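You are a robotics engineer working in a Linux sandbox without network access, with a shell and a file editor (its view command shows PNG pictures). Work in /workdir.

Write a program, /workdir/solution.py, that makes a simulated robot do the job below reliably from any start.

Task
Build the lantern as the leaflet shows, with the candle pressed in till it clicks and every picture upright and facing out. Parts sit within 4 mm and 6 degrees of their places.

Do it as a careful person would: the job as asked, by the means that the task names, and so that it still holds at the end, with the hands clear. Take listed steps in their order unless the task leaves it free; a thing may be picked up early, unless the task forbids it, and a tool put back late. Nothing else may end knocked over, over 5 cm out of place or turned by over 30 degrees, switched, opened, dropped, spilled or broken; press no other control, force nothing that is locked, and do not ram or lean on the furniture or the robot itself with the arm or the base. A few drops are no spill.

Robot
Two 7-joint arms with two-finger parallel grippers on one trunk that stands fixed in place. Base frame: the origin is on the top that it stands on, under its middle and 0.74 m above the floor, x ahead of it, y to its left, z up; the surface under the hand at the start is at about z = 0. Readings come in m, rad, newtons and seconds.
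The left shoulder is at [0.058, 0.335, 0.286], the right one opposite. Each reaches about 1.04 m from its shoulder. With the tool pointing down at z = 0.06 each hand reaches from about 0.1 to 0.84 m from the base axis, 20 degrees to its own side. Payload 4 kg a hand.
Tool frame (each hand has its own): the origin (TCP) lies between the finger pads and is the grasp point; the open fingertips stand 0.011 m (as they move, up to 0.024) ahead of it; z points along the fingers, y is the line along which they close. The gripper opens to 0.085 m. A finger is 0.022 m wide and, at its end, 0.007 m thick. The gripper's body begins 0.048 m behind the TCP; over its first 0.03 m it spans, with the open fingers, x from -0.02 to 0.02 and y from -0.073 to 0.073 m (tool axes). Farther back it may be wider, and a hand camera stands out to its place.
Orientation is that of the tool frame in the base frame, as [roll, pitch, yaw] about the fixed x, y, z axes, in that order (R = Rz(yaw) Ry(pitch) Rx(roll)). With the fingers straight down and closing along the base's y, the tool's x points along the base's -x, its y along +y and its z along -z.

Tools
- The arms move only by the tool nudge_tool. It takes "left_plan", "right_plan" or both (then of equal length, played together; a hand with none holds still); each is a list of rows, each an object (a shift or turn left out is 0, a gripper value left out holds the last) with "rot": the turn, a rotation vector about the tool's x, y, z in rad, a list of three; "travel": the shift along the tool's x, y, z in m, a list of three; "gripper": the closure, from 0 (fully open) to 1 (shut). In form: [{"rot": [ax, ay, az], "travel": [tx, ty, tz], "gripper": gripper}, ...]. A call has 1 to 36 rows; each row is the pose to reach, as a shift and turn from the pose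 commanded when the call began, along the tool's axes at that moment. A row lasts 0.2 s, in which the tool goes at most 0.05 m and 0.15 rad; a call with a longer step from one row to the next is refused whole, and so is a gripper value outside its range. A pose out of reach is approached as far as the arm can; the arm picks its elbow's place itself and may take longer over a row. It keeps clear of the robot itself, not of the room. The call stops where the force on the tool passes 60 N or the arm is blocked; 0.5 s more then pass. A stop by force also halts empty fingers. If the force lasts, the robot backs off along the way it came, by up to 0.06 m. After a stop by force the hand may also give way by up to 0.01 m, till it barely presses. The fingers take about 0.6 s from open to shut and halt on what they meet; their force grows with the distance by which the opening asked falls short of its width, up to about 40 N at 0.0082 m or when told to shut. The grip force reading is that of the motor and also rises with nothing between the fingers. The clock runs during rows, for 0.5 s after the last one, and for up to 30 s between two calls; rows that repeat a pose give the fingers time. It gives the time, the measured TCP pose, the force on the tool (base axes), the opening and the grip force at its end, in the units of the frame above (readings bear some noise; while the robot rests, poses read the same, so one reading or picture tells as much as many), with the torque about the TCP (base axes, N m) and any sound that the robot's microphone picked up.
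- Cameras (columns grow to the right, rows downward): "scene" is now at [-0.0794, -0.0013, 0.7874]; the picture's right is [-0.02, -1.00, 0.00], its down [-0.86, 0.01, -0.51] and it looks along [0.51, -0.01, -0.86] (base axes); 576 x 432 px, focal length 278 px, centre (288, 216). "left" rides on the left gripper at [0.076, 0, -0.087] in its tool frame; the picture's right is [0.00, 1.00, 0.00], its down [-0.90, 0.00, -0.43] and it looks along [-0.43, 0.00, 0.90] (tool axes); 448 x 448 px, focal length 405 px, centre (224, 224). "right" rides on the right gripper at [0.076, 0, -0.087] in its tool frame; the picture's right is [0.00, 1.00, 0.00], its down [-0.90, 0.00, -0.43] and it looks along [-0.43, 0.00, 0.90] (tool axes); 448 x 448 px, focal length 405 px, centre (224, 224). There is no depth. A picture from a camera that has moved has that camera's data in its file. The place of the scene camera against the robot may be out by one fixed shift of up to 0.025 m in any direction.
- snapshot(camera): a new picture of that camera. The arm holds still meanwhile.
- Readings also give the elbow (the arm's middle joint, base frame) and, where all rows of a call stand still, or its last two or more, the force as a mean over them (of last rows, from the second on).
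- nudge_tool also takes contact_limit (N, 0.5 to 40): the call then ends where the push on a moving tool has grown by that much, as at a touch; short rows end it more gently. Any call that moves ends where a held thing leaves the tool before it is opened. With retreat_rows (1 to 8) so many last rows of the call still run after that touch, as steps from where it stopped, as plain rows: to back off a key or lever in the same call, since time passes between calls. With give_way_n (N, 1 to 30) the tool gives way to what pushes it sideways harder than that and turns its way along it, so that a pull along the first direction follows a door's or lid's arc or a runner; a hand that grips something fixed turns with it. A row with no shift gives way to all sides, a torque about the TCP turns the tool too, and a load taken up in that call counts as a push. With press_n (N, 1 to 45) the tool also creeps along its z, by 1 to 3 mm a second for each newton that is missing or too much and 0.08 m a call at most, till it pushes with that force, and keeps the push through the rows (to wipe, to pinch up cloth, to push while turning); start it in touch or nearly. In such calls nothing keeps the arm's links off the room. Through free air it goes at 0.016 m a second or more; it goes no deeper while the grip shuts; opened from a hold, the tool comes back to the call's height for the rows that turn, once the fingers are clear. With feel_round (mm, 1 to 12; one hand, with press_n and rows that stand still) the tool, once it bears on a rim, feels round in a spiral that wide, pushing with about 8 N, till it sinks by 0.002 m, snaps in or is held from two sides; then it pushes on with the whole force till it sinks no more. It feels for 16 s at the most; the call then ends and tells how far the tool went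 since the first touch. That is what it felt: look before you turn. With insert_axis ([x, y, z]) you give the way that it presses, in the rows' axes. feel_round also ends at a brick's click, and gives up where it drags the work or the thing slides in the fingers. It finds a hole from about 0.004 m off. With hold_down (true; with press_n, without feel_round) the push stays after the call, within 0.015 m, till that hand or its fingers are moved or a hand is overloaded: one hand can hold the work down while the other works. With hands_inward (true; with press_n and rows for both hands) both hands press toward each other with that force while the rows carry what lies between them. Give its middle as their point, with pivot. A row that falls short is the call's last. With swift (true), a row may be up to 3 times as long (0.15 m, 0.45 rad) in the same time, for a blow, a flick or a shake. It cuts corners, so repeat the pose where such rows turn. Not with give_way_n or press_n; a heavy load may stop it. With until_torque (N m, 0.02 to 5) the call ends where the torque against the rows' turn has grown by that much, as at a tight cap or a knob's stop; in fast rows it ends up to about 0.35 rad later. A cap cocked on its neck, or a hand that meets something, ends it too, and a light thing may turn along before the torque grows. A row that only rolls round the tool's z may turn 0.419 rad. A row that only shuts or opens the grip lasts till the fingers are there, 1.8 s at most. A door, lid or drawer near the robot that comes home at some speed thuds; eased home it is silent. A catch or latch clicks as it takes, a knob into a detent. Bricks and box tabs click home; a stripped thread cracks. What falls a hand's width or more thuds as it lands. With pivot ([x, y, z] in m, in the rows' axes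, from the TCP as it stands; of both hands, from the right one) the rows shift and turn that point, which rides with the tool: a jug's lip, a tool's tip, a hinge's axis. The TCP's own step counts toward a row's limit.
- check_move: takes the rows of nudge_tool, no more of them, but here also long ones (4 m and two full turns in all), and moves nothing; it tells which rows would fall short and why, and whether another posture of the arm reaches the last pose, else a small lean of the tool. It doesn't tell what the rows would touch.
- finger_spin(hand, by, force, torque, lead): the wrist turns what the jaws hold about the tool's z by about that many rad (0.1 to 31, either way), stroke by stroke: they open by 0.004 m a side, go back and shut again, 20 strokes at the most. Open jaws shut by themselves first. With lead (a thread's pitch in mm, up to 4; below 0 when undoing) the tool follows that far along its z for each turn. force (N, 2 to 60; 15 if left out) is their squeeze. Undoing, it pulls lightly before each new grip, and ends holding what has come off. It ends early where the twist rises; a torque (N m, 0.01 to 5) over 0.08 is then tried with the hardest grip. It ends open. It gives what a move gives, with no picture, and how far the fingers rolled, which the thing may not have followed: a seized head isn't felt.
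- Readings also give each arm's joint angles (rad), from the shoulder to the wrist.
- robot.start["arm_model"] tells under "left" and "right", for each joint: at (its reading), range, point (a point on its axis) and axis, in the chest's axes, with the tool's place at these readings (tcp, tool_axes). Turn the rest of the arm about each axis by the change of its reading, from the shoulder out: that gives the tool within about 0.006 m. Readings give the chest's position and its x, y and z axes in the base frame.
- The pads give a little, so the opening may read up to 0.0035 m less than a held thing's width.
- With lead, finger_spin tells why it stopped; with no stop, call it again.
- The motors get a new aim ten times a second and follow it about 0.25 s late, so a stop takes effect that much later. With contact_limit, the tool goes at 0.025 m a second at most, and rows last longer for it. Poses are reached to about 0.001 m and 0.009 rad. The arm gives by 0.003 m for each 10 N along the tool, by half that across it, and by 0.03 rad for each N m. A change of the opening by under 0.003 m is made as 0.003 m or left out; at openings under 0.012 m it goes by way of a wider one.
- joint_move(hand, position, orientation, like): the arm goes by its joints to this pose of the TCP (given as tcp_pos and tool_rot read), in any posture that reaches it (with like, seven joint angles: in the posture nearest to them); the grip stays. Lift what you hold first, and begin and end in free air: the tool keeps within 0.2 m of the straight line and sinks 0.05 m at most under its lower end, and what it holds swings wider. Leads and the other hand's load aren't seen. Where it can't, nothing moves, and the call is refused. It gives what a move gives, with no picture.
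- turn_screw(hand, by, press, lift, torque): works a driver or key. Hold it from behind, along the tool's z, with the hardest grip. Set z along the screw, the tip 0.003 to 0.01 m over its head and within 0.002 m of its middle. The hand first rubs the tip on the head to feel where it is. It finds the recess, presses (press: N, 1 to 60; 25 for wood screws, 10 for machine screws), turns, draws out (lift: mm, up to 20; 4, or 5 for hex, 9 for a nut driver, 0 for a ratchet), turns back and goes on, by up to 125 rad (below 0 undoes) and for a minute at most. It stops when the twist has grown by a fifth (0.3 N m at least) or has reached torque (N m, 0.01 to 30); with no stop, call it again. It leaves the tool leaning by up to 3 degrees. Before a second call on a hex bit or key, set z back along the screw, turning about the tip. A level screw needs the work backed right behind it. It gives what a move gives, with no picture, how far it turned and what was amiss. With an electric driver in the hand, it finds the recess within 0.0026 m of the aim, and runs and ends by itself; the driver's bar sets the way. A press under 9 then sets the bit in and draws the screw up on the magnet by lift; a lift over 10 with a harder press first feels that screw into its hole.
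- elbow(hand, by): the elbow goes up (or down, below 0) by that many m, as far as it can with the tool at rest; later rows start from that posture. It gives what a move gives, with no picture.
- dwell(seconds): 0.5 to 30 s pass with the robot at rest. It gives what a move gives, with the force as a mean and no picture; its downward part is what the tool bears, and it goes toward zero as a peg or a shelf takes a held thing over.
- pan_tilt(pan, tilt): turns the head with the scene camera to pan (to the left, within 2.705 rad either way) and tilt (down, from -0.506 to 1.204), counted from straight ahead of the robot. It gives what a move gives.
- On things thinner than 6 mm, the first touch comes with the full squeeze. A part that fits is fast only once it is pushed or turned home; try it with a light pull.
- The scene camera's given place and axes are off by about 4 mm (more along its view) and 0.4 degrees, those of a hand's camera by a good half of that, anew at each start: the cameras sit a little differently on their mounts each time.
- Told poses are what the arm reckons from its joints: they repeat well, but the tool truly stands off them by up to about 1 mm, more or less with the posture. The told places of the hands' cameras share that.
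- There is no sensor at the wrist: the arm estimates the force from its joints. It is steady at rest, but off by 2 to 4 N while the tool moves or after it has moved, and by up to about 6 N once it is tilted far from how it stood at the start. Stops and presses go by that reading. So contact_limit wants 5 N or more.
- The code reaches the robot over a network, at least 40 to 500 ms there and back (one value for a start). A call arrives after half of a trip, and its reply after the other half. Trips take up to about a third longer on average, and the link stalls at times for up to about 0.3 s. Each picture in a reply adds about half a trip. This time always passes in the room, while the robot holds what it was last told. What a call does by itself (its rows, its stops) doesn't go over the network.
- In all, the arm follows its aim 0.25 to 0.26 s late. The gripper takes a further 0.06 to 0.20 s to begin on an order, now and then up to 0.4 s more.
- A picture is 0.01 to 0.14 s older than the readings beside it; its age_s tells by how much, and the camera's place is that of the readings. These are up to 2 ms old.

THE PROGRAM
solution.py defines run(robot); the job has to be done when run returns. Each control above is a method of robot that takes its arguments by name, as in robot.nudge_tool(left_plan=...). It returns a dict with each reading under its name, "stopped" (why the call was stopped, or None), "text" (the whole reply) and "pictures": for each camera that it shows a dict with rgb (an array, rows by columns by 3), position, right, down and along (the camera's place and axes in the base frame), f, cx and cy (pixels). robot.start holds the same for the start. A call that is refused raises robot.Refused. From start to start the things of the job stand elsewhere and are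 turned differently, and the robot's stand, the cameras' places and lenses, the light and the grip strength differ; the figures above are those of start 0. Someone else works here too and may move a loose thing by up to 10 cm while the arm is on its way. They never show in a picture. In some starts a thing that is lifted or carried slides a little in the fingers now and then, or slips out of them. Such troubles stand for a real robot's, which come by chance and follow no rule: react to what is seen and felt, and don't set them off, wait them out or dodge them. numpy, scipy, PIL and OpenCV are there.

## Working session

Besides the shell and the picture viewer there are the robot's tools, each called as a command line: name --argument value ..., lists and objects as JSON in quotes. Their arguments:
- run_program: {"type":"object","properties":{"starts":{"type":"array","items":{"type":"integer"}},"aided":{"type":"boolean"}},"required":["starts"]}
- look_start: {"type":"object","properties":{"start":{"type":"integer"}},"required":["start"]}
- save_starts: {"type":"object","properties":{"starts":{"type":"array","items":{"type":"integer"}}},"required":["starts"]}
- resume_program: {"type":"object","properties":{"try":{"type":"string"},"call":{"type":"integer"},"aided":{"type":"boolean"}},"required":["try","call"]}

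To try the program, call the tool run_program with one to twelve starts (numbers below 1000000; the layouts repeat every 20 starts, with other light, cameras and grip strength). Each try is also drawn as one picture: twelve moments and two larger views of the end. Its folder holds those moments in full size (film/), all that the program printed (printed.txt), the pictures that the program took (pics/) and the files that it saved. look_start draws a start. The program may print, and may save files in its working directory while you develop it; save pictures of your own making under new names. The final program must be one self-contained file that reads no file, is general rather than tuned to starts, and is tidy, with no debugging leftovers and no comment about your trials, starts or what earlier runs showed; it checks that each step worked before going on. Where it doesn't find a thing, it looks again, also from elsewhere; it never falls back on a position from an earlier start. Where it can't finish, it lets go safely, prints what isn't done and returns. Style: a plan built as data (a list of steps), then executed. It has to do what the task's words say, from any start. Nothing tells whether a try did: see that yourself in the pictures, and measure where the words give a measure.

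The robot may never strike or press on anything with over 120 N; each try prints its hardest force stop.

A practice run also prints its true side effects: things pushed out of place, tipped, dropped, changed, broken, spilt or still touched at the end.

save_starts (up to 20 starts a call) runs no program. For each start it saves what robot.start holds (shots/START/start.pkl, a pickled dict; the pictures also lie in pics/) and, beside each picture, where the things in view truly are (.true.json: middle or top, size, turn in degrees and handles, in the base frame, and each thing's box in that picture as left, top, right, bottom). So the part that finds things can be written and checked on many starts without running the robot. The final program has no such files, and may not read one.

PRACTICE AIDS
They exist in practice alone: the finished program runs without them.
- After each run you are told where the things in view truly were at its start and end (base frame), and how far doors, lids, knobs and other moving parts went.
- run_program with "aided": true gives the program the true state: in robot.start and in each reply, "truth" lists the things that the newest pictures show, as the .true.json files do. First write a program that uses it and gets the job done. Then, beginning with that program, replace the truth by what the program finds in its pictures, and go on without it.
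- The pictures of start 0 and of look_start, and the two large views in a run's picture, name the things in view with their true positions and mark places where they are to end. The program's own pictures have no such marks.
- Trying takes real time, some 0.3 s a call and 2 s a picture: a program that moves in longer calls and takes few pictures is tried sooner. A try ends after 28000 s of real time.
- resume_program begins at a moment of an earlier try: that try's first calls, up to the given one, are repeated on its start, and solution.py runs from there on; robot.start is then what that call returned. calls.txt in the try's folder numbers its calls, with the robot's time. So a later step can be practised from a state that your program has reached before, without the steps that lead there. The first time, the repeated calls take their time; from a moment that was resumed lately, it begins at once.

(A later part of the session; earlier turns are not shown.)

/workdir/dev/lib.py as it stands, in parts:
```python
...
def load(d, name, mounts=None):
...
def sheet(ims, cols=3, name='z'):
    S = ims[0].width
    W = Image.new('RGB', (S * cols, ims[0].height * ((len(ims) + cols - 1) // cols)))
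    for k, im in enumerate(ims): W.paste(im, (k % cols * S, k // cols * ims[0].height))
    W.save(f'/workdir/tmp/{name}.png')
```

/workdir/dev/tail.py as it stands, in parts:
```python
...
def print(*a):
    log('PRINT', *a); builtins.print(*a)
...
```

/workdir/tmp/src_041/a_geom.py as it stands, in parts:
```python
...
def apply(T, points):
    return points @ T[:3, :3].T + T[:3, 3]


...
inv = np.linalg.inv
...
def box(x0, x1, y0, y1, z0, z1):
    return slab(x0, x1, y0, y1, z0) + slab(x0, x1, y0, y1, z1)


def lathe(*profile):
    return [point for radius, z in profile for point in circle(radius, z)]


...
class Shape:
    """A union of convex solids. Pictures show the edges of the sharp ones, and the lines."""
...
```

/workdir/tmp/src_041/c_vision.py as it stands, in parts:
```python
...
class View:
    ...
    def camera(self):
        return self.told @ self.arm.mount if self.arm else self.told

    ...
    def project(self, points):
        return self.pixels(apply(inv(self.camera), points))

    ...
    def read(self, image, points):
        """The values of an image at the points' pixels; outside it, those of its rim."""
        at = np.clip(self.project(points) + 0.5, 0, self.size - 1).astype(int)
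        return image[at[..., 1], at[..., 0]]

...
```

```bash
cd /workdir; for s in 165 166; do echo == $s; awk '/DROP post/{f=1} f' runs/043_start$s/log.txt | grep -v "^ *[0-9.]* *\(polish\|base\|grasp\)" | cut -c1-260 | head -50; done; grep -c NOFOLLOW runs/043*/log.txt; grep -h "NOFOLLOW\|DRIFT\|LEANT" runs/043*/log.txt | cut -c1-220 | head -60
```

```text
== 165
 215.2 DROP post row 6 at [272.4   1.4 208.7] 0.0
 215.2 PRINT front right post: the post slipped out of the left hand.
 231.3     DRIFT left nudge_tool glide [ 1.15  0.47  0.46  1.18 -0.2   1.54 -0.21] [0.3733, -0.0568, 0.3389]
 234.9     DRIFT left nudge_tool glide [ 1.38  0.1   0.77  1.67 -0.08  1.39 -1.64] [0.3303, 0.1038, 0.3394]
 271.0     DRIFT left nudge_tool glide [ 1.23  0.38  0.36  1.74 -0.15  1.05  0.22] [0.297, -0.0189, 0.2091]
 275.4     DRIFT left nudge_tool glide [ 1.54  0.3   0.88  1.95 -0.28  1.01 -1.58] [0.297, 0.0579, 0.2095]
 275.4 found post 029 0.77 [282.   62.9  11.8] r[ 0.822  0.644 -1.409] mid [277.5  19.5  43. ] up [-0.08 -0.81  0.58] x [ 0.08 -0.59 -0.81] True | true-est [-0.5  0.5  0. ] tilt 54 yaw -83.0 102
 275.4 choose left  cost 0.91 [-9.4  0.  87.9] r[ 2.988 -0.     0.971] w 0.016 4
 321.8 take post left 030 0.69 head 1.56 lean 0.34 glean 0.63 w 0.0165 21.2 [282.4  63.   12.4] r[ 0.823  0.643 -1.41 ] | true-est [-0.8  0.5 -0.6] tilt 54 yaw -83.0
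 323.0     NOFOLLOW left low_way [ 1.17  0.64 -0.    1.76  0.27  1.01  0.23] to [ 0.8751  0.1952 -0.      2.2347 -1.1061  0.4326  1.6589] True
 323.0     NOFOLLOW left low_way [ 1.17  0.64 -0.    1.76  0.27  1.01  0.23] to [ 0.8751  0.1731  0.      2.2175 -1.0335  0.4515  1.5786] True
 326.7     NOFOLLOW left low_way [ 1.15  0.45 -0.03  1.58  0.25  1.36  0.31] to [ 0.8842  0.2153  0.      2.2584 -1.2046  0.4009  1.7493] True
 326.7     NOFOLLOW left low_way [ 1.15  0.45 -0.03  1.58  0.25  1.36  0.31] to [ 0.8839  0.1913 -0.      2.242  -1.1187  0.4172  1.6559] True
 326.7     NOFOLLOW left low_way [ 1.15  0.45 -0.03  1.58  0.25  1.36  0.31] to [ 0.884   0.1691 -0.      2.2247 -1.0419  0.4357  1.5715] True
 326.7     NOFOLLOW left low_way [ 1.15  0.45 -0.03  1.58  0.25  1.36  0.31] to [ 0.884   0.1478  0.      2.2068 -0.9728  0.4567  1.4949] True
 333.3     DRIFT left nudge_tool glide [ 0.52  0.15 -0.42  2.18 -0.79  0.42  1.31] [0.243, -0.0726, 0.2401]
 335.8     DRIFT left nudge_tool glide [ 0.2   0.52 -0.92  2.3  -1.18 -0.07  1.82] [0.2428, -0.0735, 0.1509]
 339.9     nudge_tool stopped in row 9 (left hand): the force on the tool changed by as much as was asked; the commanded pose now li []
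 347.6     nudge_tool stopped in row 13 (left hand): the force on the tool changed by as much as was asked; the commanded pose now l []
 347.6 set post head 1.59 off [ 0. -1.  2.] F [0.5, -0.5, -1.0]
 352.6 seat post 036 [0.71, 0.71, 0.69] 0.0 | true-est [-0.9  2.5 -1.7] tilt 0 yaw -90.0
 352.6 STEP back right post
 369.0 take post left 037 0.86 head 3.14 lean 0.12 glean 0.12 w 0.016 21.7 [225.5 225.5   8. ] r[ 0.002 -0.002 -1.574] | true-est [-0.3 -0.5  0.3] tilt 0 yaw -90.0
 385.2     DRIFT left nudge_tool glide [ 0.67  0.31 -0.37  1.83  0.18  1.    1.05] [0.2955, 0.0117, 0.2152]
 387.5     DRIFT left nudge_tool glide [ 0.7   0.53 -0.56  1.54  0.43  1.12  1.76] [0.3265, -0.0833, 0.2156]
 394.6     nudge_tool stopped in row 13 (left hand): the force on the tool changed by as much as was asked; the commanded pose now l []
 394.6 set post head 0.0 off [ 0.5 -0.2 -0. ] F [2.7, 0.6, 0.4]
 399.1 seat post 041 [0.86, 0.85, 0.59] 0.1 | true-est [-1.2  0.3  0.3] tilt 0 yaw 90.0
 399.1 STEP front left post
 415.9 take post left 042 0.89 head -3.14 lean 0.0 glean 0.0 w 0.016 21.8 [345.1 300.3   8. ] r[-0.002 -0.     1.574] | true-est [-0.1 -0.4  0.3] tilt 0 yaw -90.0
 426.6     DRIFT left nudge_tool carry [ 0.58  0.28 -0.46  2.    0.16  0.9   0.2 ] [0.2583, 0.0477, 0.1856]
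 426.6     nudge_tool None ['heard: thud']
 429.0 DROP post row 9 at [258.4  47.7 185.6] 0.0
 429.0 PRINT front left post: the post slipped out of the left hand.
 443.1     DRIFT left nudge_tool glide [ 1.09 -0.    0.49  1.76 -0.    1.39 -1.65] [0.317, 0.1497, 0.3397]
 480.8     DRIFT left nudge_tool glide [ 1.16  0.47  0.43  1.72 -0.22  1.01  0.39] [0.3471, -0.0089, 0.1819]
 485.1     DRIFT left nudge_tool glide [ 1.47  0.48  1.04  1.92 -0.48  1.02 -1.27] [0.3474, 0.0686, 0.1823]
 485.1 found post 049 0.75 [272.2  38.   16.3] r[ 0.12   1.568 -0.12 ] mid [325.3  29.9  16.3] up [ 0.99 -0.15 -0.  ] x [-0.  0. -1.] True | true-est [-0.3  0.1 -0.3] tilt 90 yaw -99.0 93
 541.8 DISLODGED [(array([325.3,  29.9,  16.3]), array([19.8, -3. ,  0. ]))] [(array([274.4,  35. , 260.8]), np.float64(0.0), np.float64(-0.15))] 35
 541.8 PRINT front left post: no hand could get at the post.
 552.8     DRIFT left nudge_tool glide [ 0.99  0.51  0.4   1.11 -0.19  1.57 -0.11] [0.4274, -0.0289, 0.3394]
 556.3     DRIFT left nudge_tool glide [ 1.16  0.19  0.76  1.59 -0.13  1.41 -1.44] [0.3838, 0.1317, 0.3389]
 592.8     DRIFT left nudge_tool glide [ 1.15  0.5   0.53  1.68 -0.29  1.04  0.  ] [0.3809, 0.0048, 0.1817]
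 596.4     DRIFT left nudge_tool glide [ 1.4   0.49  0.99  1.87 -0.48  1.03 -1.26] [0.3647, 0.0658, 0.1817]
 596.4 found post 055 0.78 [289.4  35.6  15.8] r[ 0.121  1.564 -0.117] mid [342.4  27.5  16. ] up [ 0.99 -0.15  0.  ] x [ 0.  0. -1.] True | true-est [-0.4 -0.5  0. ] tilt 90 yaw -99.0 122
 641.5     nudge_tool stopped in row 11 (left hand): the force on the tool changed by as much as was asked; the commanded pose now l []
 643.8 DISLODGED [(array([342.4,  27.5,  16. ]), array([19.8, -3. ,  0. ]))] [(array([279.3,  39.6, 260.1]), np.float64(0.0), np.float64(1.42))] 35
 643.8 PRINT front left post: no hand could get at the post.
 660.3     DRIFT left nudge_tool glide [ 1.19  0.24  0.87  1.55 -0.19  1.43 -1.36] [0.4011, 0.1296, 0.3394]
 695.9     DRIFT left nudge_tool glide [ 1.14  0.51  0.53  1.68 -0.29  1.04  0.  ] [0.3826, 0.0047, 0.1813]
== 166
 221.7 DROP post row 7 at [312.7 -76.8 208. ] 0.0
 221.7 PRINT front right post: the post slipped out of the left hand.
 238.6     DRIFT left nudge_tool glide [ 1.08  0.72  0.44  0.74 -0.28  1.73 -0.26] [0.4145, -0.1348, 0.3387]
 242.3     DRIFT left nudge_tool glide [ 1.38  0.37  0.89  1.42 -0.28  1.49 -1.54] [0.3705, 0.0252, 0.3398]
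 277.7     DRIFT left nudge_tool glide [ 1.1   0.62  0.53  1.48 -0.33  1.13  0.01] [0.4203, -0.0322, 0.1818]
 281.4     DRIFT left nudge_tool glide [ 1.33  0.61  0.97  1.69 -0.55  1.13 -1.25] [0.4036, 0.0281, 0.1825]
 281.4 found post 029 0.79 [328.4 -16.3  15.7] r[-0.088  1.567  0.106] mid [381.7  -9.7  15.8] up [0.99 0.12 0.  ] x [ 0.    0.01 -1.  ] True | true-est [-0.7 -0.3  0.2] tilt 90 yaw -176.0 104
 323.7     nudge_tool stopped in row 11 (left hand): the force on the tool changed by as much as was asked; the commanded pose now l []
 326.0 DISLODGED [(array([381.7,  -9.7,  15.8]), array([-39.7,  -4.9,   0. ]))] [(array([448.7,  -1.1, 260.2]), np.float64(0.0), np.float64(-3.02))] 37
 326.0 PRINT front right post: no hand could get at the post.
 343.2     DRIFT left nudge_tool glide [ 0.98  0.71  0.35  0.74 -0.23  1.72  0.3 ] [0.4407, -0.1114, 0.3393]
 347.8     DRIFT left nudge_tool glide [ 1.14  0.4   0.9   1.38 -0.31  1.51 -1.31] [0.4401, 0.0918, 0.3397]
 382.3     DRIFT left nudge_tool glide [ 1.1   0.61  0.52  1.48 -0.33  1.13  0.01] [0.4197, -0.0323, 0.1822]
 386.1     DRIFT left nudge_tool glide [ 1.33  0.61  0.96  1.69 -0.54  1.13 -1.26] [0.4033, 0.0283, 0.182]
 386.1 found post 035 0.8 [328.4 -16.2  15.5] r[-1.256  1.123 -1.109] mid [381.6  -9.5  15.6] up [0.99 0.12 0.  ] x [ 0.12 -0.99 -0.01] True | true-est [-0.6 -0.5  0.4] tilt 90 yaw -176.0 103
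 431.7     nudge_tool stopped in row 11 (left hand): the force on the tool changed by as much as was asked; the commanded pose now l []
 434.2 DISLODGED [(array([381.6,  -9.5,  15.6]), array([19.8,  2.5,  0. ]))] [(array([317.7, -15.3, 259.7]), np.float64(0.0), np.float64(1.69))] 41
 434.2 PRINT front right post: no hand could get at the post.
 447.7     DRIFT left nudge_tool glide [ 0.98  0.71  0.36  0.74 -0.23  1.72  0.3 ] [0.4407, -0.1113, 0.3394]
 452.3     DRIFT left nudge_tool glide [ 1.14  0.4   0.89  1.38 -0.3   1.5  -1.32] [0.4397, 0.0924, 0.339]
 487.3     DRIFT left nudge_tool glide [ 1.1   0.62  0.54  1.48 -0.34  1.13  0.01] [0.4207, -0.0328, 0.1821]
 491.0     DRIFT left nudge_tool glide [ 1.31  0.61  0.95  1.69 -0.54  1.13 -1.26] [0.4049, 0.0293, 0.1818]
 491.0 found post 041 0.79 [329.  -16.   15.8] r[-1.258  1.119 -1.109] mid [382.3  -9.2  15.9] up [0.99 0.13 0.  ] x [ 0.13 -0.99 -0.01] True | true-est [-0.3 -0.8  0.1] tilt 90 yaw -176.0 103
 549.5 DISLODGED [(array([382.3,  -9.2,  15.9]), array([18.4, -7.7,  0. ]))] [(array([339.1,  -2.5, 260.3]), np.float64(0.0), np.float64(-0.4))] 73
 549.5 PRINT front right post: no hand could get at the post.
 559.9     DRIFT left nudge_tool glide [ 1.    0.71  0.4   0.74 -0.26  1.72  0.32] [0.4415, -0.1112, 0.339]
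 564.6     DRIFT left nudge_tool glide [ 1.16  0.41  0.95  1.38 -0.34  1.51 -1.28] [0.441, 0.0921, 0.3394]
 599.8     DRIFT left nudge_tool glide [ 1.1   0.63  0.53  1.46 -0.34  1.14  0.01] [0.4239, -0.0374, 0.1822]
 603.5     DRIFT left nudge_tool glide [ 1.32  0.62  0.96  1.66 -0.55  1.15 -1.26] [0.4076, 0.0234, 0.1828]
 603.5 found post 047 0.8 [333.4 -26.8  15.7] r[1.101 1.378 1.397] mid [385.6 -14.   15.6] up [ 0.97  0.24 -0.  ] x [-0.24  0.97  0.02] True | true-est [-0.6  0.   0.4] tilt 90 yaw -169.0 131
 661.9 DISLODGED [(array([385.6, -14. ,  15.6]), array([-4.8, 19.4,  0. ]))] [(array([408.3, -15.9, 260.1]), np.float64(0.6), np.float64(-0.55))] 52
 661.9 PRINT front right post: no hand could get at the post.
 675.3     DRIFT left nudge_tool glide [ 0.98  0.73  0.36  0.7  -0.24  1.74  0.3 ] [0.4448, -0.116, 0.3395]
 679.9     DRIFT left nudge_tool glide [ 1.13  0.42  0.9   1.36 -0.33  1.51 -1.31] [0.4445, 0.088, 0.3395]
 714.9     DRIFT left nudge_tool glide [ 1.1   0.61  0.54  1.5  -0.33  1.12  0.02] [0.4213, -0.0253, 0.1816]
 718.6     DRIFT left nudge_tool glide [ 1.32  0.61  0.97  1.7  -0.55  1.13 -1.24] [0.4052, 0.035, 0.1818]
 718.6 found post 053 0.8 [330.5 -14.2  15.6] r[-1.284  1.058 -1.025] mid [382.9  -2.5  15.8] up [0.98 0.22 0.  ] x [ 0.22 -0.98 -0.03] True | true-est [-0.9 -0.5  0.2] tilt 90 yaw -171.0 112
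 769.0     nudge_tool stopped in row 11 (right hand): the force on the tool changed by as much as was asked; the commanded pose now  []
 771.3 DISLODGED [(array([382.9,  -2.5,  15.8]), array([-4.4, 19.5,  0. ]))] [(array([399.6, -23.3, 259.7]), np.float64(0.6), np.float64(-0.57))] 63
 771.3 PRINT front right post: no hand could get at the post.
 789.2     DRIFT left nudge_tool glide [ 1.13  0.4   0.91  1.39 -0.32  1.5  -1.29] [0.4418, 0.099, 0.3396]
 825.1     DRIFT left nudge_tool glide [ 1.1   0.61  0.54  1.5  -0.34  1.13  0.03] [0.4218, -0.0251, 0.1813]
 828.8     DRIFT left nudge_tool glide [ 1.32  0.6   0.96  1.7  -0.54  1.12 -1.25] [0.4052, 0.0354, 0.1813]
 828.8 found post 059 0.8 [330.2 -14.2  15.9] r[1.111 1.359 1.386] mid [382.6  -2.5  16.1] up [0.98 0.22 0.  ] x [-0.22  0.98  0.02] True | true-est [-0.6 -0.5 -0.1] tilt 90 yaw -171.0 121
 878.3 DISLODGED [(array([382.6,  -2.5,  16.1]), array([-13.5,  14.7,   0. ]))] [(array([392.1,  -9.4, 260.7]), np.float64(0.0), np.float64(-2.4))] 73
 878.3 PRINT front right post: no hand could get at the post.
 902.5     DRIFT left nudge_tool glide [ 1.12  0.39  0.89  1.39 -0.3   1.5  -1.3 ] [0.4416, 0.0995, 0.3391]
 935.7     DRIFT left nudge_tool glide [ 1.08  0.57  0.52  1.56 -0.31  1.1   0.04] [0.416, -0.0083, 0.1826]
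 939.4     DRIFT left nudge_tool glide [ 1.32  0.57  0.97  1.75 -0.52  1.11 -1.23] [0.3992, 0.0525, 0.183]
 939.4 found post 065 0.86 [324.7  12.3  15.3] r[-0.006  1.567 -0.002] mid [378.4  12.4  15.5] up [1. 0. 0.] x [ 0. -0. -1.] True | true-est [-0.4 -0.4  0.5] tilt 90 yaw 178.0 127
runs/043_start164/log.txt:0
runs/043_start165/log.txt:7
runs/043_start166/log.txt:0
runs/043_start167/log.txt:0
   2.8     DRIFT left joint_move park [-0.13  0.21 -0.54  1.75  0.12  1.22  2.7 ] [0.4066, 0.214, 0.2788]
  24.0     DRIFT right nudge_tool glide [ 1.15  0.24  0.41  1.93 -0.12  0.99 -0.32] [0.3063, -0.0655, 0.2098]
  26.1     DRIFT right nudge_tool glide [ 1.21  0.28  0.62  1.91 -0.19  1.   -1.03] [0.3365, -0.0832, 0.2102]
  48.8     DRIFT right nudge_tool glide [ 1.31  0.41  0.58  1.92 -0.28  0.9  -0.06] [0.3114, -0.0262, 0.1632]
  52.4     DRIFT right nudge_tool glide [ 1.6   0.44  1.04  2.04 -0.48  0.92 -1.35] [0.3012, -0.0639, 0.1634]
  96.4     DRIFT left nudge_tool glide [ 1.3   0.51  0.37  1.7  -0.22  0.97  0.72] [0.2858, -0.0677, 0.1637]
  99.2     DRIFT left nudge_tool glide [ 1.43  0.55  0.66  1.71 -0.4   1.01 -0.11] [0.3085, -0.0534, 0.1635]
 102.9     DRIFT left nudge_tool glide [ 1.69  0.62  1.1   1.84 -0.63  1.08 -1.39] [0.2984, -0.0169, 0.1633]
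 246.8     DRIFT left nudge_tool glide [ 0.5   0.44 -0.52  1.75  0.26  1.02  1.14] [0.3306, 0.0062, 0.1956]
 248.8     DRIFT left nudge_tool glide [ 0.56  0.63 -0.72  1.52  0.44  1.16  1.78] [0.3263, -0.0801, 0.1965]
 293.0     DRIFT left nudge_tool glide [ 0.8   0.51 -0.52  1.71  0.34  1.24  0.13] [0.2407, 0.0011, 0.1857]
 328.3     DRIFT left nudge_tool glide [ 0.54  0.43 -0.48  1.75  0.22  1.02  0.47] [0.326, 0.0038, 0.1961]
 386.7     DRIFT right nudge_tool glide [ 0.69 -0.08  0.5   1.82  0.03  1.39 -1.76] [0.344, -0.2852, 0.3393]
 415.1     DRIFT right nudge_tool glide [ 0.69  0.44  0.44  1.79 -0.22  0.96  0.37] [0.4572, -0.1749, 0.175]
 419.5     DRIFT right nudge_tool glide [ 1.    0.44  1.04  1.99 -0.47  0.97 -1.3 ] [0.4186, -0.2414, 0.1754]
 532.0     DRIFT left nudge_tool glide [ 0.61  0.48 -0.51  1.58  0.25  1.16  0.41] [0.3268, -0.0402, 0.2237]
 620.2     DRIFT left nudge_tool glide [ 1.36  0.2   0.66  1.57 -0.12  1.42 -1.74] [0.3208, 0.0426, 0.339]
 668.4     DRIFT left nudge_tool rise [ 1.6   0.32  0.35  1.64 -0.12  1.19 -1.22] [0.1554, -0.083, 0.2605]
 680.1     DRIFT left nudge_tool glide [ 1.63  0.31  0.45  1.85 -0.16  1.01 -1.64] [0.1694, -0.0457, 0.2085]
 781.7     DRIFT left nudge_tool glide [ 1.55  0.49 -0.74  1.36  0.33  1.42  0.85] [-0.1376, -0.0933, 0.3026]
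 785.4     DRIFT left nudge_tool glide [ 1.65  0.5  -0.48  1.27  0.23  1.42 -0.02] [-0.1155, -0.1321, 0.3028]
 807.2     DRIFT left nudge_tool glide [ 1.27  0.22  0.68  1.54 -0.14  1.42 -1.63] [0.3528, 0.0623, 0.3391]
 937.6     DRIFT left nudge_tool glide [ 1.26  0.22  0.67  1.54 -0.14  1.42 -1.63] [0.3525, 0.0624, 0.3392]
1082.9     DRIFT left nudge_tool glide [ 1.26  0.22  0.67  1.54 -0.14  1.42 -1.63] [0.3523, 0.0618, 0.3386]
1151.1     DRIFT right nudge_tool glide [ 0.68  0.45  0.38  1.42 -0.17  1.31  0.23] [0.4964, -0.1246, 0.2689]
1155.6     DRIFT right nudge_tool glide [ 0.98  0.39  0.92  1.65 -0.32  1.27 -1.57] [0.4575, -0.1909, 0.2692]
1189.6     DRIFT right nudge_tool glide [ 0.68  0.1   0.5   1.76 -0.05  1.28 -1.74] [0.397, -0.2466, 0.3064]
1353.0     DRIFT left nudge_tool rise [ 1.86  0.54  0.36  1.31 -0.19  1.33  0.05] [0.0207, -0.1845, 0.2607]
1465.8     DRIFT left nudge_tool glide [ 1.27  0.22  0.68  1.54 -0.14  1.42 -1.63] [0.3523, 0.0616, 0.3386]
   4.0     DRIFT left joint_move park [-0.43  0.36 -0.75  1.64  0.26  1.24  2.77] [0.4642, 0.283, 0.269]
  24.8     DRIFT right nudge_tool glide [ 1.26  0.32  0.52  1.84 -0.19  1.03 -0.31] [0.3137, -0.0302, 0.2101]
  27.0     DRIFT right nudge_tool glide [ 1.3   0.37  0.7   1.82 -0.27  1.05 -1.02] [0.3433, -0.0479, 0.2102]
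  50.0     DRIFT right nudge_tool glide [ 1.31  0.41  0.56  1.91 -0.27  0.9  -0.08] [0.3072, -0.0238, 0.1639]
  53.8     DRIFT right nudge_tool glide [ 1.6   0.44  1.02  2.03 -0.47  0.93 -1.37] [0.2973, -0.0606, 0.1639]
  97.5     DRIFT left nudge_tool glide [ 1.31  0.51  0.37  1.7  -0.21  0.97  0.71] [0.284, -0.0677, 0.1638]
 100.2     DRIFT left nudge_tool glide [ 1.43  0.55  0.66  1.71 -0.39  1.01 -0.11] [0.3074, -0.0537, 0.1637]
 103.8     DRIFT left nudge_tool glide [ 1.69  0.62  1.1   1.84 -0.63  1.08 -1.39] [0.2979, -0.0166, 0.1637]
 119.6     DRIFT left nudge_tool glide [ 0.9   0.19  0.64  1.54 -0.12  1.45 -0.26] [0.4162, 0.1826, 0.3492]
 119.6     NOFOLLOW left look_from [ 0.9   0.19  0.64  1.54 -0.12  1.45 -0.26] to [ 0.1227 -0.17   -0.      1.8738 -0.0002  1.4379 -1.6932] True
 231.3     DRIFT left nudge_tool glide [ 1.15  0.47  0.46  1.18 -0.2   1.54 -0.21] [0.3733, -0.0568, 0.3389]
 234.9     DRIFT left nudge_tool glide [ 1.38  0.1   0.77  1.67 -0.08  1.39 -1.64] [0.3303, 0.1038, 0.3394]
 271.0     DRIFT left nudge_tool glide [ 1.23  0.38  0.36  1.74 -0.15  1.05  0.22] [0.297, -0.0189, 0.2091]
 275.4     DRIFT left nudge_tool glide [ 1.54  0.3   0.88  1.95 -0.28  1.01 -1.58] [0.297, 0.0579, 0.2095]
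 323.0     NOFOLLOW left low_way [ 1.17  0.64 -0.    1.76  0.27  1.01  0.23] to [ 0.8751  0.1952 -0.      2.2347 -1.1061  0.4326  1.6589] True
 323.0     NOFOLLOW left low_way [ 1.17  0.64 -0.    1.76  0.27  1.01  0.23] to [ 0.8751  0.1731  0.      2.2175 -1.0335  0.4515  1.5786] True
 326.7     NOFOLLOW left low_way [ 1.15  0.45 -0.03  1.58  0.25  1.36  0.31] to [ 0.8842  0.2153  0.      2.2584 -1.2046  0.4009  1.7493] True
 326.7     NOFOLLOW left low_way [ 1.15  0.45 -0.03  1.58  0.25  1.36  0.31] to [ 0.8839  0.1913 -0.      2.242  -1.1187  0.4172  1.6559] True
 326.7     NOFOLLOW left low_way [ 1.15  0.45 -0.03  1.58  0.25  1.36  0.31] to [ 0.884   0.1691 -0.      2.2247 -1.0419  0.4357  1.5715] True
 326.7     NOFOLLOW left low_way [ 1.15  0.45 -0.03  1.58  0.25  1.36  0.31] to [ 0.884   0.1478  0.      2.2068 -0.9728  0.4567  1.4949] True
 333.3     DRIFT left nudge_tool glide [ 0.52  0.15 -0.42  2.18 -0.79  0.42  1.31] [0.243, -0.0726, 0.2401]
 335.8     DRIFT left nudge_tool glide [ 0.2   0.52 -0.92  2.3  -1.18 -0.07  1.82] [0.2428, -0.0735, 0.1509]
 385.2     DRIFT left nudge_tool glide [ 0.67  0.31 -0.37  1.83  0.18  1.    1.05] [0.2955, 0.0117, 0.2152]
 387.5     DRIFT left nudge_tool glide [ 0.7   0.53 -0.56  1.54  0.43  1.12  1.76] [0.3265, -0.0833, 0.2156]
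 426.6     DRIFT left nudge_tool carry [ 0.58  0.28 -0.46  2.    0.16  0.9   0.2 ] [0.2583, 0.0477, 0.1856]
 443.1     DRIFT left nudge_tool glide [ 1.09 -0.    0.49  1.76 -0.    1.39 -1.65] [0.317, 0.1497, 0.3397]
 480.8     DRIFT left nudge_tool glide [ 1.16  0.47  0.43  1.72 -0.22  1.01  0.39] [0.3471, -0.0089, 0.1819]
 485.1     DRIFT left nudge_tool glide [ 1.47  0.48  1.04  1.92 -0.48  1.02 -1.27] [0.3474, 0.0686, 0.1823]
 552.8     DRIFT left nudge_tool glide [ 0.99  0.51  0.4   1.11 -0.19  1.57 -0.11] [0.4274, -0.0289, 0.3394]
 556.3     DRIFT left nudge_tool glide [ 1.16  0.19  0.76  1.59 -0.13  1.41 -1.44] [0.3838, 0.1317, 0.3389]
 592.8     DRIFT left nudge_tool glide [ 1.15  0.5   0.53  1.68 -0.29  1.04  0.  ] [0.3809, 0.0048, 0.1817]
```

```bash
cd /workdir && grep -n "32[0-9]\.[0-9] s\|31[0-9]\.[0-9] s\|28[0-9]\.[0-9] s" runs/043_start166/calls.txt; grep -m2 "stopped in row 11" runs/043_start166/log.txt; grep -h "DISLODGED" -B3 runs/039*/log.txt | cut -c1-200; cat dev/show2.py; awk '/DROP panel/{f++} f>1' runs/043_start164/log.txt | grep -v "^ *[0-9.]* *\(polish\|base\|grasp\|DRIFT\)" | cut -c1-260 | head -50
```

```text
98:98 281.4 s nudge_tool
99:99 281.6 s snapshot
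100:100 313.0 s nudge_tool
101:101 316.6 s joint_move
102:102 318.3 s nudge_tool
103:103 320.5 s nudge_tool
104:104 323.7 s nudge_tool
105:105 326.0 s nudge_tool
 323.7     nudge_tool stopped in row 11 (left hand): the force on the tool changed by as much as was asked; the commanded pose now l []
 431.7     nudge_tool stopped in row 11 (left hand): the force on the tool changed by as much as was asked; the commanded pose now l []
 692.5    polish 006 3 0.84 [-0. -0.  0.] r[-0.  0. -0.]
 692.5    motif [0.   0.09 0.   0.12]
 692.5 found panel 006 0.84 [ 244.9 -201.2   20.6] r[-1.409  0.996  1.112] up [-0.11  0.99 -0.03] x [ 0.23 -0.01 -0.97] False | true-est [ 0.2  0.6 -0.1] tilt 88 yaw 7.0 68
 752.5 DISLODGED [array([ 251.2, -167.1,  260.3]), array([379.9, 259.9, 299.7])]
--
 803.2    polish 012 3 0.8 [0. 0. 0.] r[ 0. -0.  0.]
 803.2    motif [0.06 0.   0.26 0.  ]
 803.2 found panel 012 0.82 [ 215.1 -202.4   10. ] r[-1.185 -1.23  -1.182] up [-0.04  1.   -0.  ] x [-0.  0.  1.] False | true-est [0.5 0.5 0.2] tilt 90 yaw 2.0 69
 861.2 DISLODGED [array([ 212.5, -122.1,  260.5]), array([379.9, 259.9, 299.7])]
--
 907.0    polish 018 3 0.82 [ 0. -0.  0.] r[-0.  0. -0.]
 907.0    motif [0.   0.11 0.   0.1 ]
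 907.0 found panel 018 0.85 [ 212.  -130.5    9.2] r[ 1.179  1.217 -1.183] up [ 0.04 -1.    0.01] x [ 0.   -0.01 -1.  ] False | true-est [0.4 0.4 0.5] tilt 90 yaw 2.0 64
 968.5 DISLODGED [array([ 299.6, -580. ,  299.8]), array([ 212.3, -137.7,  260.9])]
import sys
exec(open('/workdir/dev/lib.py').read())
S = int(os.environ.get('S', 400)); over = int(os.environ.get('O', 0)); cols = int(os.environ.get('C', 4))
ims = []
for a in sys.argv[1:]:
    if 'start' in a: d = '/workdir/runs/' + a; continue
    v = load(d, a.zfill(3))
    things = [Thing(KINDS[k].shape, T) for k, T in v.reply.get('things', []) if k in KINDS] if over else []
    ims.append(draw(v, things, None, S, d[-10:] + ' ' + a + ' ' + v.cam + ' ' + v.reply['why']))
sheet(ims, cols)
 605.6 DROP panel row 7 at [262.2 -59.7 214.1] 0.0
 605.6 PRINT left panel: the panel slipped out of the left hand.
 680.1    motif [0.   0.08 0.   0.76]
 680.1 found panel 072 0.8 [  98.6 -102.1    1.4] r[-1.09  -1.268 -1.114] mid [ 92.3 -58.6   2. ] up [-0.14  0.99  0.01] x [-0.01 -0.01  1.  ] True | true-est [ 0.7 -1.4 -0. ] tilt 90 yaw 8.0 118
 739.0 DISLODGED [(array([ 92.3, -58.6,   2. ]), array([-2.9, 19.8,  0. ]))] [(array([107.8, -97.6, 260.9]), np.float64(0.59), np.float64(-0.64))] 192
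 739.0 PRINT left panel: no hand could get at the panel.
 755.8     REFUSED joint_move was refused: it found no way there; nothing moved [-0.1376103095058836, -0.0933535633983098, 0.3026324562008935]
 755.8     REFUSED joint_move was refused: it found no way there; nothing moved [-0.1376103095058836, -0.0933535633983098, 0.3026324562008935]
 828.6    motif [0.   0.04 0.   0.63]
 828.6 found panel 084 0.8 [ 95.9 -88.1   1.9] r[-1.083 -1.273 -1.092] mid [ 88.8 -44.7   2.3] up [-0.16  0.99  0.01] x [ 0.   -0.01  1.  ] True | true-est [ 0.2 -1.3 -0.3] tilt 90 yaw 9.0 139
 887.7 DISLODGED [(array([ 88.8, -44.7,   2.3]), array([-3.2, 19.7,  0. ]))] [(array([114.6, -81.7, 260.2]), np.float64(0.6), np.float64(-0.62))] 155
 887.7 PRINT left panel: no hand could get at the panel.
 965.1    motif [0.   0.05 0.   0.73]
 965.1 found panel 093 0.81 [ 94.  -73.8   1.3] r[-1.097 -1.262 -1.101] mid [ 87.6 -30.3   1.7] up [-0.15  0.99  0.01] x [ 0.01 -0.01  1.  ] True | true-est [ 0.4 -0.7  0.3] tilt 90 yaw 8.0 115
 965.1 DISLODGED [(array([ 88.8, -44.7,   2.3]), array([-3.2, 19.7,  0. ]))] [(array([166.9, -20.6, 213.2]), np.float64(0.0), np.float64(-2.62))] 241
 965.1 PRINT left panel: no hand could get at the panel.
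1343.0     SHORT left hand out of reach, approached as far as the arm can: row 14 (row 14: the arm would meet the other arm; short by 0.004 m and 0.175 rad)
1343.0    motif [0.01 0.   0.08 0.  ]
1343.0 found panel 118 0.8 [   8.8 -158.6   41.3] r[ 1.564 -0.333  0.353] mid [   9.5 -202.5   40.6] up [ 0.02 -1.   -0.02] x [0.91 0.01 0.42] False | true-est [ 78.5 171.5 -38.6] tilt 90 yaw 8.0 366
1386.5    motif [0. 0. 0. 0.]
1386.5 choose right pass cost 1.67 [ 0. 32. 12.] r[ 1.209 -1.209  1.209] w 0.003 2
1406.6 PRINT left panel: the fingers missed the panel.
1486.5    motif [0.   0.03 0.   0.69]
1486.5 found panel 130 0.78 [ 94.  -73.9   1.3] r[-1.093 -1.264 -1.106] mid [ 87.6 -30.3   1.9] up [-0.15  0.99  0.01] x [ 0.   -0.01  1.  ] True | true-est [ 0.4 -0.7  0.1] tilt 90 yaw 8.0 86
1486.5 DISLODGED [(array([ 88.8, -44.7,   2.3]), array([-3.2, 19.7,  0. ]))] [(array([171.1, -21.6, 218.2]), np.float64(0.01), np.float64(-2.62))] 194
1486.5 PRINT left panel: no hand could get at the panel.
1486.5 ^^^^^^^^^^^^^^^^^^^^^^^^^^^^^^^
TimeoutError: step too long

1486.5 real 2337
```

```bash
cd /workdir && for d in runs/*_start*; do if ! grep -qs "DROP" $d/log.txt; then n=$(grep -cs "slipped" $d/printed.txt); echo "$(basename $d) $n $(grep -s slipped $d/printed.txt | cut -d: -f1 | tr '\n' ',') $(tail -1 $d/printed.txt | cut -c1-40)"; fi; done | tail -75
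```

```text
007_start8 0  
007_start9 0  
008_start0 1 back left post, The lantern is built.
009_start1 0  The lantern is built.
009_start11 0  
009_start14 0  Stopped: candle failed 6 times. Not done
009_start3 0  The lantern is built.
009_start5 1 right panel, Stopped: right panel failed 6 times. Not
009_start6 0  Stopped: candle failed 6 times. Not done
010_start5 0  
011_start5 0  
012_start5 0  
013_start5 0  
014_start5 0  
015_start0 0  The lantern is built.
015_start11 1 front left post, Stopped: front left post failed 8 times.
015_start14 0  The lantern is built.
015_start19 0  The lantern is built.
015_start5 0  The lantern is built.
015_start6 0  The lantern is built.
017_start21 0  Stopped: survey failed 8 times. Not done
017_start22 0  Stopped: survey failed 8 times. Not done
017_start23 0  Stopped: survey failed 8 times. Not done
017_start24 0  Stopped: survey failed 8 times. Not done
017_start25 0  Stopped: survey failed 8 times. Not done
017_start26 0  Stopped: survey failed 8 times. Not done
018_start22 0  The lantern is built.
020_start30 0  
021_start30 0  10.7 73.5 f0 1.4 (0.074, 0.0, 1.4) 34.4 
022_start30 0  10.7 0 (0.0743, 41.1, 3.0) 23.1 [13.7, 1
023_start33 1 right panel, The lantern is built.
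023_start34 0  The lantern is built.
023_start35 0  The lantern is built.
023_start36 0  The lantern is built.
023_start37 0  The lantern is built.
023_start38 0  The lantern is built.
024_start27 1 left panel, left panel failed 5 times
025_start27 0  11 [0.0, 2.8, 0.4] [ 320.7 -180.7   69.8
026_start31 0  DONE front panel
028_start43 0  The lantern is built.
028_start44 0  The lantern is built.
028_start45 0  The lantern is built.
028_start46 0  The lantern is built.
028_start47 0  The lantern is built.
029_start100 0  The lantern is built.
029_start101 0  The lantern is built.
029_start102 1 back left post, The lantern is built.
029_start103 3 front panel,front panel,While clearing the hands, the panel slipped out of the right hand., The lantern is built.
029_start104 0  The lantern is built.
029_start105 0  The lantern is built.
030_start103 0  stopped in row 4 (left hand): the arm wa
031_start3 0  it found no way there; nothing moved
032_start100 0  The lantern is built.
032_start102 0  The lantern is built.
033_start100 0  {'name': 'grooved post', 'centre': [0.37
035_start140 0  The lantern is built.
035_start141 0  The lantern is built.
035_start145 0  The lantern is built.
035_start146 1 right panel, The lantern is built.
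035_start152 0  The lantern is built.
035_start163 0  The lantern is built.
036_start200 0  The lantern is built.
036_start201 2 front left post,front panel, Stopped: front panel failed 12 times. No
036_start202 0  The lantern is built.
036_start203 0  The lantern is built.
036_start204 0  The lantern is built.
036_start205 1 front panel, The lantern is built.
037_start201 0  head pan, tilt: [0.0, 1.052]
038_start201 0  tilt -0.4 force 10 [([0.211, -0.161, 0.0
039_start201 0  DONE front panel
040_start160 0  
040_start161 0  
040_start162 0  
040_start183 0  
042_start160 0  parked [ 2.86 -1.    0.9   2.37  1.64  1
```

```bash
cd /workdir && O=1 S=448 C=3 python dev/show2.py 043_start166 27 28 29 043_start164 70 71 72
```

```text
(no output)
```

View /workdir/tmp/z.png

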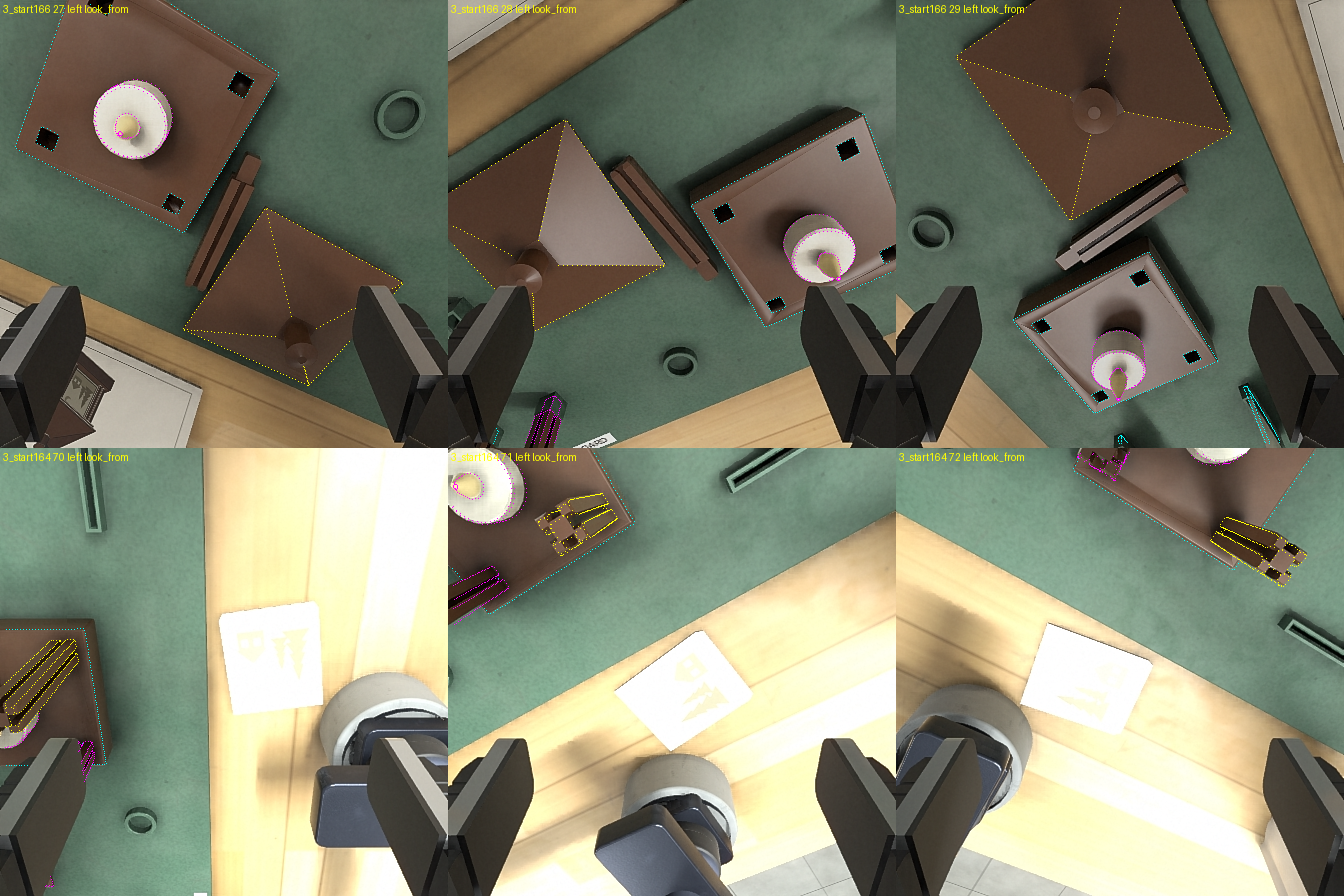

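View /workdir/runs/043_start164/film.png

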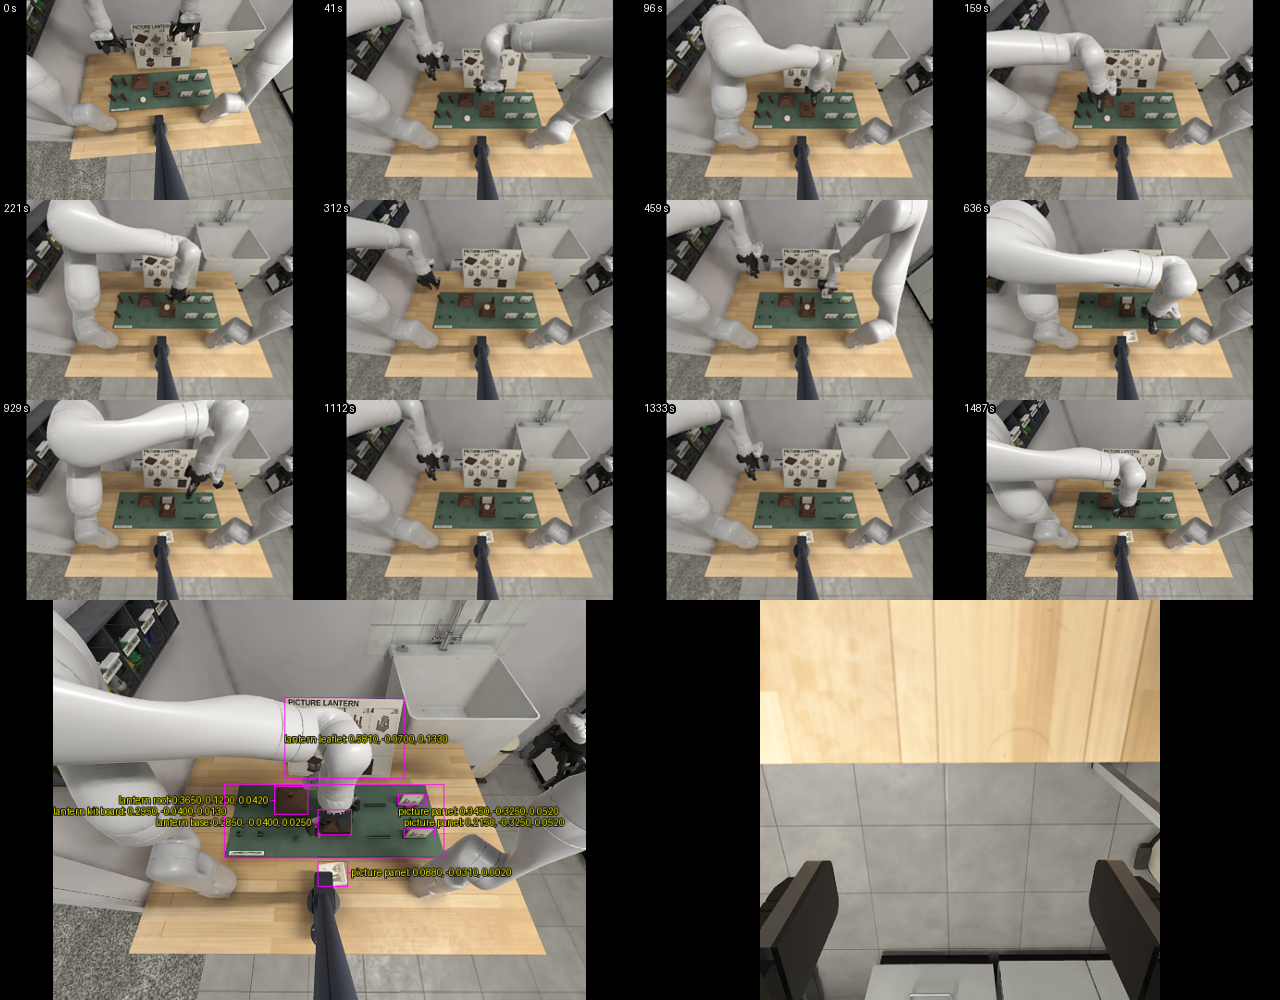

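```bash
cd /workdir && cat dev/lib.py | head -50; cat > tmp/mast.py <<'EOF'
exec(open('/workdir/dev/lib.py').read())
ims = []
MAST = Shape([lathe((50, 0), (50, 40)), box(-25, 50, -22, 22, 90, 130), box(-25, 25, -22, 22, 40, 300)], spacing=4)
for d in ('043_start164', '041_start162'):
  for f in sorted(glob.glob(f'/workdir/runs/{d}/v_*.pkl')):
    v = load('/workdir/runs/' + d, f[-7:-4])
    p = apply(inv(v.camera), np.array([0, 0, 0.1])); px = v.project(np.array([0, 0, 0.1]))
    if p[2] > 0.05 and (px > 0).all() and (px < 448).all():
        print(d, f[-7:-4], v.camera[:3, 3].round(3), px.round())
EOF
python tmp/mast.py
```

```text
import glob, pickle, sys, os
for f in sorted(glob.glob('/workdir/src/[a-c]_*.py')): exec(compile(open(f).read(), f, 'exec'))
from PIL import Image, ImageDraw
np.set_printoptions(precision=3, suppress=True, linewidth=200)
RUNS = sorted([d for d in glob.glob('/workdir/runs/00[67]_*') if os.path.exists(d + '/v_9roof_done.pkl')], key=lambda d: int(d.split('start')[1]))
HELD = dict(candle=(0.0375, .2, .35), post=(0.016, .6, .6), panel=(0.003, .7, .8), roof=(0.0216, .4, .4))
import functools
@functools.lru_cache(None)
def told_mount(d, cam):
    r = pickle.load(open(f"/workdir/shots/{d.split('start')[1]}/start.pkl", 'rb'))
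    T = np.eye(4); T[:3, :3] = Rotation.from_euler('xyz', r[cam + '_tool_rot']).as_matrix(); T[:3, 3] = r[cam + '_tcp_pos']
    return inv(T) @ View(r['pictures'][cam]).told
from types import SimpleNamespace as NS
def load(d, name, mounts=None):
    r = pickle.load(open(f'{d}/v_{name}.pkl', 'rb'))
    (cam, pic), = r['pictures'].items()
    m = (mounts or {}).get(cam, r.get('mount', np.eye(4)))
    if cam == 'scene': v = View(pic)
    elif 'tool' in r: v = View(pic, NS(mount=m, tool=r['tool'], opening=r['opening']))
    else:
        T = View(pic).told @ inv(told_mount(d, cam))
        kind = next((k for k in HELD if k in name), None); ph = name.split('_')[-1]
        w = 0.085 if kind is None else HELD[kind][0] if ph in ('shut', 'lift', 'over', 'hover') else 0.085 * (1 - HELD[kind][2 if ph == 'done' else 1])
        v = View(pic, NS(mount=m, tool=T, opening=w))
    v.reply = r; v.cam = cam; v.raw = pic['rgb']
    if v.arm: v.tool = v.arm.tool
    return v
def truth(v, name, near=None):
    c = [o for o in v.reply.get('truth', []) if name in o['name']]
    if not c: return None
    near = v.tool[:3, 3] if near is None else near
    return min(c, key=lambda o: np.linalg.norm(np.array(o['centre'])[:2] - near[:2]))
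def draw(v, things, crop=None, S=448, label='', cols=((0, 255, 255), (255, 0, 255), (255, 255, 0))):
    x, y, s = crop or (224, 224, 448)
    im = Image.fromarray(v.raw).crop((x - s // 2, y - s // 2, x + s // 2, y + s // 2)).resize((S, S), Image.BICUBIC)
    d = ImageDraw.Draw(im); k = S / s
    f = lambda p: (p + 0.5 - [x - s // 2, y - s // 2]) * k
    for i, t in enumerate(things):
        pts, _ = v.samples([t], [o for o in things if o is not t])
        for p in f(v.project(pts)): d.point(list(p), fill=cols[i % len(cols)])
    d.text((3, 3), label, fill=(255, 255, 0))
    return im
def sheet(ims, cols=3, name='z'):
    S = ims[0].width
    W = Image.new('RGB', (S * cols, ims[0].height * ((len(ims) + cols - 1) // cols)))
    for k, im in enumerate(ims): W.paste(im, (k % cols * S, k // cols * ims[0].height))
    W.save(f'/workdir/tmp/{name}.png')
043_start164 026 [ 0.329 -0.08   0.287] [126. 439.]
043_start164 065 [ 0.43  -0.156  0.426] [289. 445.]
043_start164 067 [ 0.112 -0.203  0.322] [380. 351.]
043_start164 068 [ 0.216 -0.142  0.322] [202. 403.]
043_start164 069 [ 0.231 -0.082  0.322] [111. 378.]
043_start164 070 [ 0.132 -0.189  0.295] [430. 360.]
043_start164 071 [ 0.236 -0.127  0.296] [232. 444.]
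043_start164 072 [ 0.234 -0.006  0.295] [ 31. 373.]
043_start164 073 [ 0.093 -0.252  0.426] [315. 312.]
043_start164 074 [ 0.261 -0.154  0.426] [217. 350.]
043_start164 075 [0.259 0.039 0.426] [126. 306.]
043_start164 076 [-0.214 -0.095  0.39 ] [329. 304.]
043_start164 077 [-0.153 -0.198  0.39 ] [186. 335.]
043_start164 078 [-0.093 -0.213  0.39 ] [115. 303.]
043_start164 082 [ 0.196 -0.163  0.304] [346. 406.]
043_start164 083 [ 0.255 -0.058  0.304] [140. 420.]
043_start164 084 [0.238 0.002 0.304] [ 47. 371.]
043_start164 085 [ 0.09  -0.238  0.426] [313. 300.]
043_start164 086 [ 0.257 -0.14   0.426] [229. 342.]
043_start164 087 [0.256 0.054 0.426] [141. 309.]
043_start164 091 [ 0.189 -0.147  0.299] [356. 393.]
043_start164 092 [ 0.249 -0.042  0.299] [162. 420.]
043_start164 093 [0.232 0.019 0.3  ] [ 72. 380.]
043_start164 094 [ 0.185 -0.198  0.426] [283. 322.]
043_start164 095 [ 0.281 -0.029  0.426] [194. 335.]
043_start164 096 [0.183 0.138 0.426] [127. 278.]
043_start164 097 [ 0.165 -0.191  0.342] [119. 364.]
043_start164 113 [ 0.242 -0.207  0.425] [323. 351.]
043_start164 114 [ 0.337 -0.039  0.425] [185. 377.]
043_start164 115 [0.239 0.128 0.425] [ 74. 295.]
043_start164 116 [ 0.169 -0.193  0.341] [120. 369.]
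043_start164 117 [ 0.124 -0.238  0.341] [212. 392.]
043_start164 122 [-0.159 -0.301  0.425] [399. 340.]
043_start164 123 [-0.186 -0.203  0.425] [444. 253.]
043_start164 124 [ 0.203 -0.202  0.425] [  9. 269.]
043_start164 128 [ 0.194 -0.147  0.304] [357. 391.]
043_start164 129 [ 0.253 -0.042  0.304] [164. 419.]
043_start164 130 [0.236 0.018 0.305] [ 71. 378.]
041_start162 030 [ 0.331 -0.08   0.289] [127. 436.]
041_start162 056 [ 0.486 -0.345  0.369] [190. 392.]
041_start162 059 [ 0.455 -0.301  0.322] [186. 411.]
041_start162 067 [ 0.437 -0.141  0.429] [301. 444.]
041_start162 090 [ 0.243 -0.208  0.427] [323. 349.]
041_start162 091 [ 0.339 -0.039  0.426] [187. 375.]
041_start162 092 [0.241 0.129 0.427] [ 74. 295.]
041_start162 107 [ 0.438 -0.14   0.429] [301. 442.]
041_start162 112 [ 0.224 -0.091  0.307] [267. 401.]
041_start162 113 [ 0.239 -0.03   0.307] [180. 401.]
041_start162 114 [ 0.19  -0.209  0.428] [282. 329.]
041_start162 115 [ 0.287 -0.039  0.428] [185. 337.]
041_start162 116 [0.188 0.128 0.429] [119. 269.]
041_start162 120 [-0.096 -0.247  0.305] [ 92. 411.]
041_start162 121 [-0.199 -0.187  0.304] [309. 428.]
041_start162 122 [-0.214 -0.127  0.305] [410. 378.]
041_start162 138 [ 0.243 -0.208  0.426] [323. 348.]
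041_start162 139 [ 0.34  -0.039  0.427] [186. 375.]
041_start162 140 [0.241 0.129 0.427] [ 74. 294.]
041_start162 163 [ 0.23  -0.047  0.305] [329. 387.]
041_start162 164 [0.246 0.014 0.304] [240. 410.]
041_start162 165 [0.229 0.074 0.304] [151. 400.]
041_start162 166 [ 0.194 -0.197  0.428] [290. 322.]
041_start162 167 [ 0.289 -0.027  0.429] [194. 338.]
041_start162 168 [0.191 0.141 0.429] [124. 281.]
041_start162 169 [-0.109 -0.246  0.288] [ 63. 430.]
041_start162 171 [-0.226 -0.126  0.288] [417. 411.]
041_start162 184 [ 0.242 -0.209  0.426] [323. 349.]
041_start162 185 [ 0.339 -0.038  0.427] [186. 375.]
041_start162 186 [0.24  0.13  0.426] [ 75. 294.]
```

```bash
cd /workdir && cat > tmp/mast.py <<'EOF'
exec(open('/workdir/dev/lib.py').read())
ims = []
solids = eval(sys.argv[1])
for d, ns in (('043_start164', '073 074 075 076 077 078'.split()), ('041_start162', ['120', '122', '116'])):
  for n in ns:
    v = load('/workdir/runs/' + d, n); v.fingers = []
    im = Image.fromarray(v.raw); dr = ImageDraw.Draw(im)
    for s, col in zip(solids, ((255, 0, 0), (0, 255, 255), (255, 0, 255), (0, 255, 0))):
        S = Shape([s], spacing=4)
        pts = S.points[apply(inv(v.camera), S.points)[:, 2] > 0.02]
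        for p in v.project(pts): dr.point(list(p), fill=col)
    dr.text((3, 3), n + str(v.camera[:3, 3].round(2)), fill=(255, 0, 0)); ims.append(im)
sheet(ims, 3)
EOF
python tmp/mast.py "[lathe((50,0),(50,40)), box(-25, 50, -22, 22, 90, 130), box(-25,25,-22,22,130,300)]"
```

```text
(no output)
```

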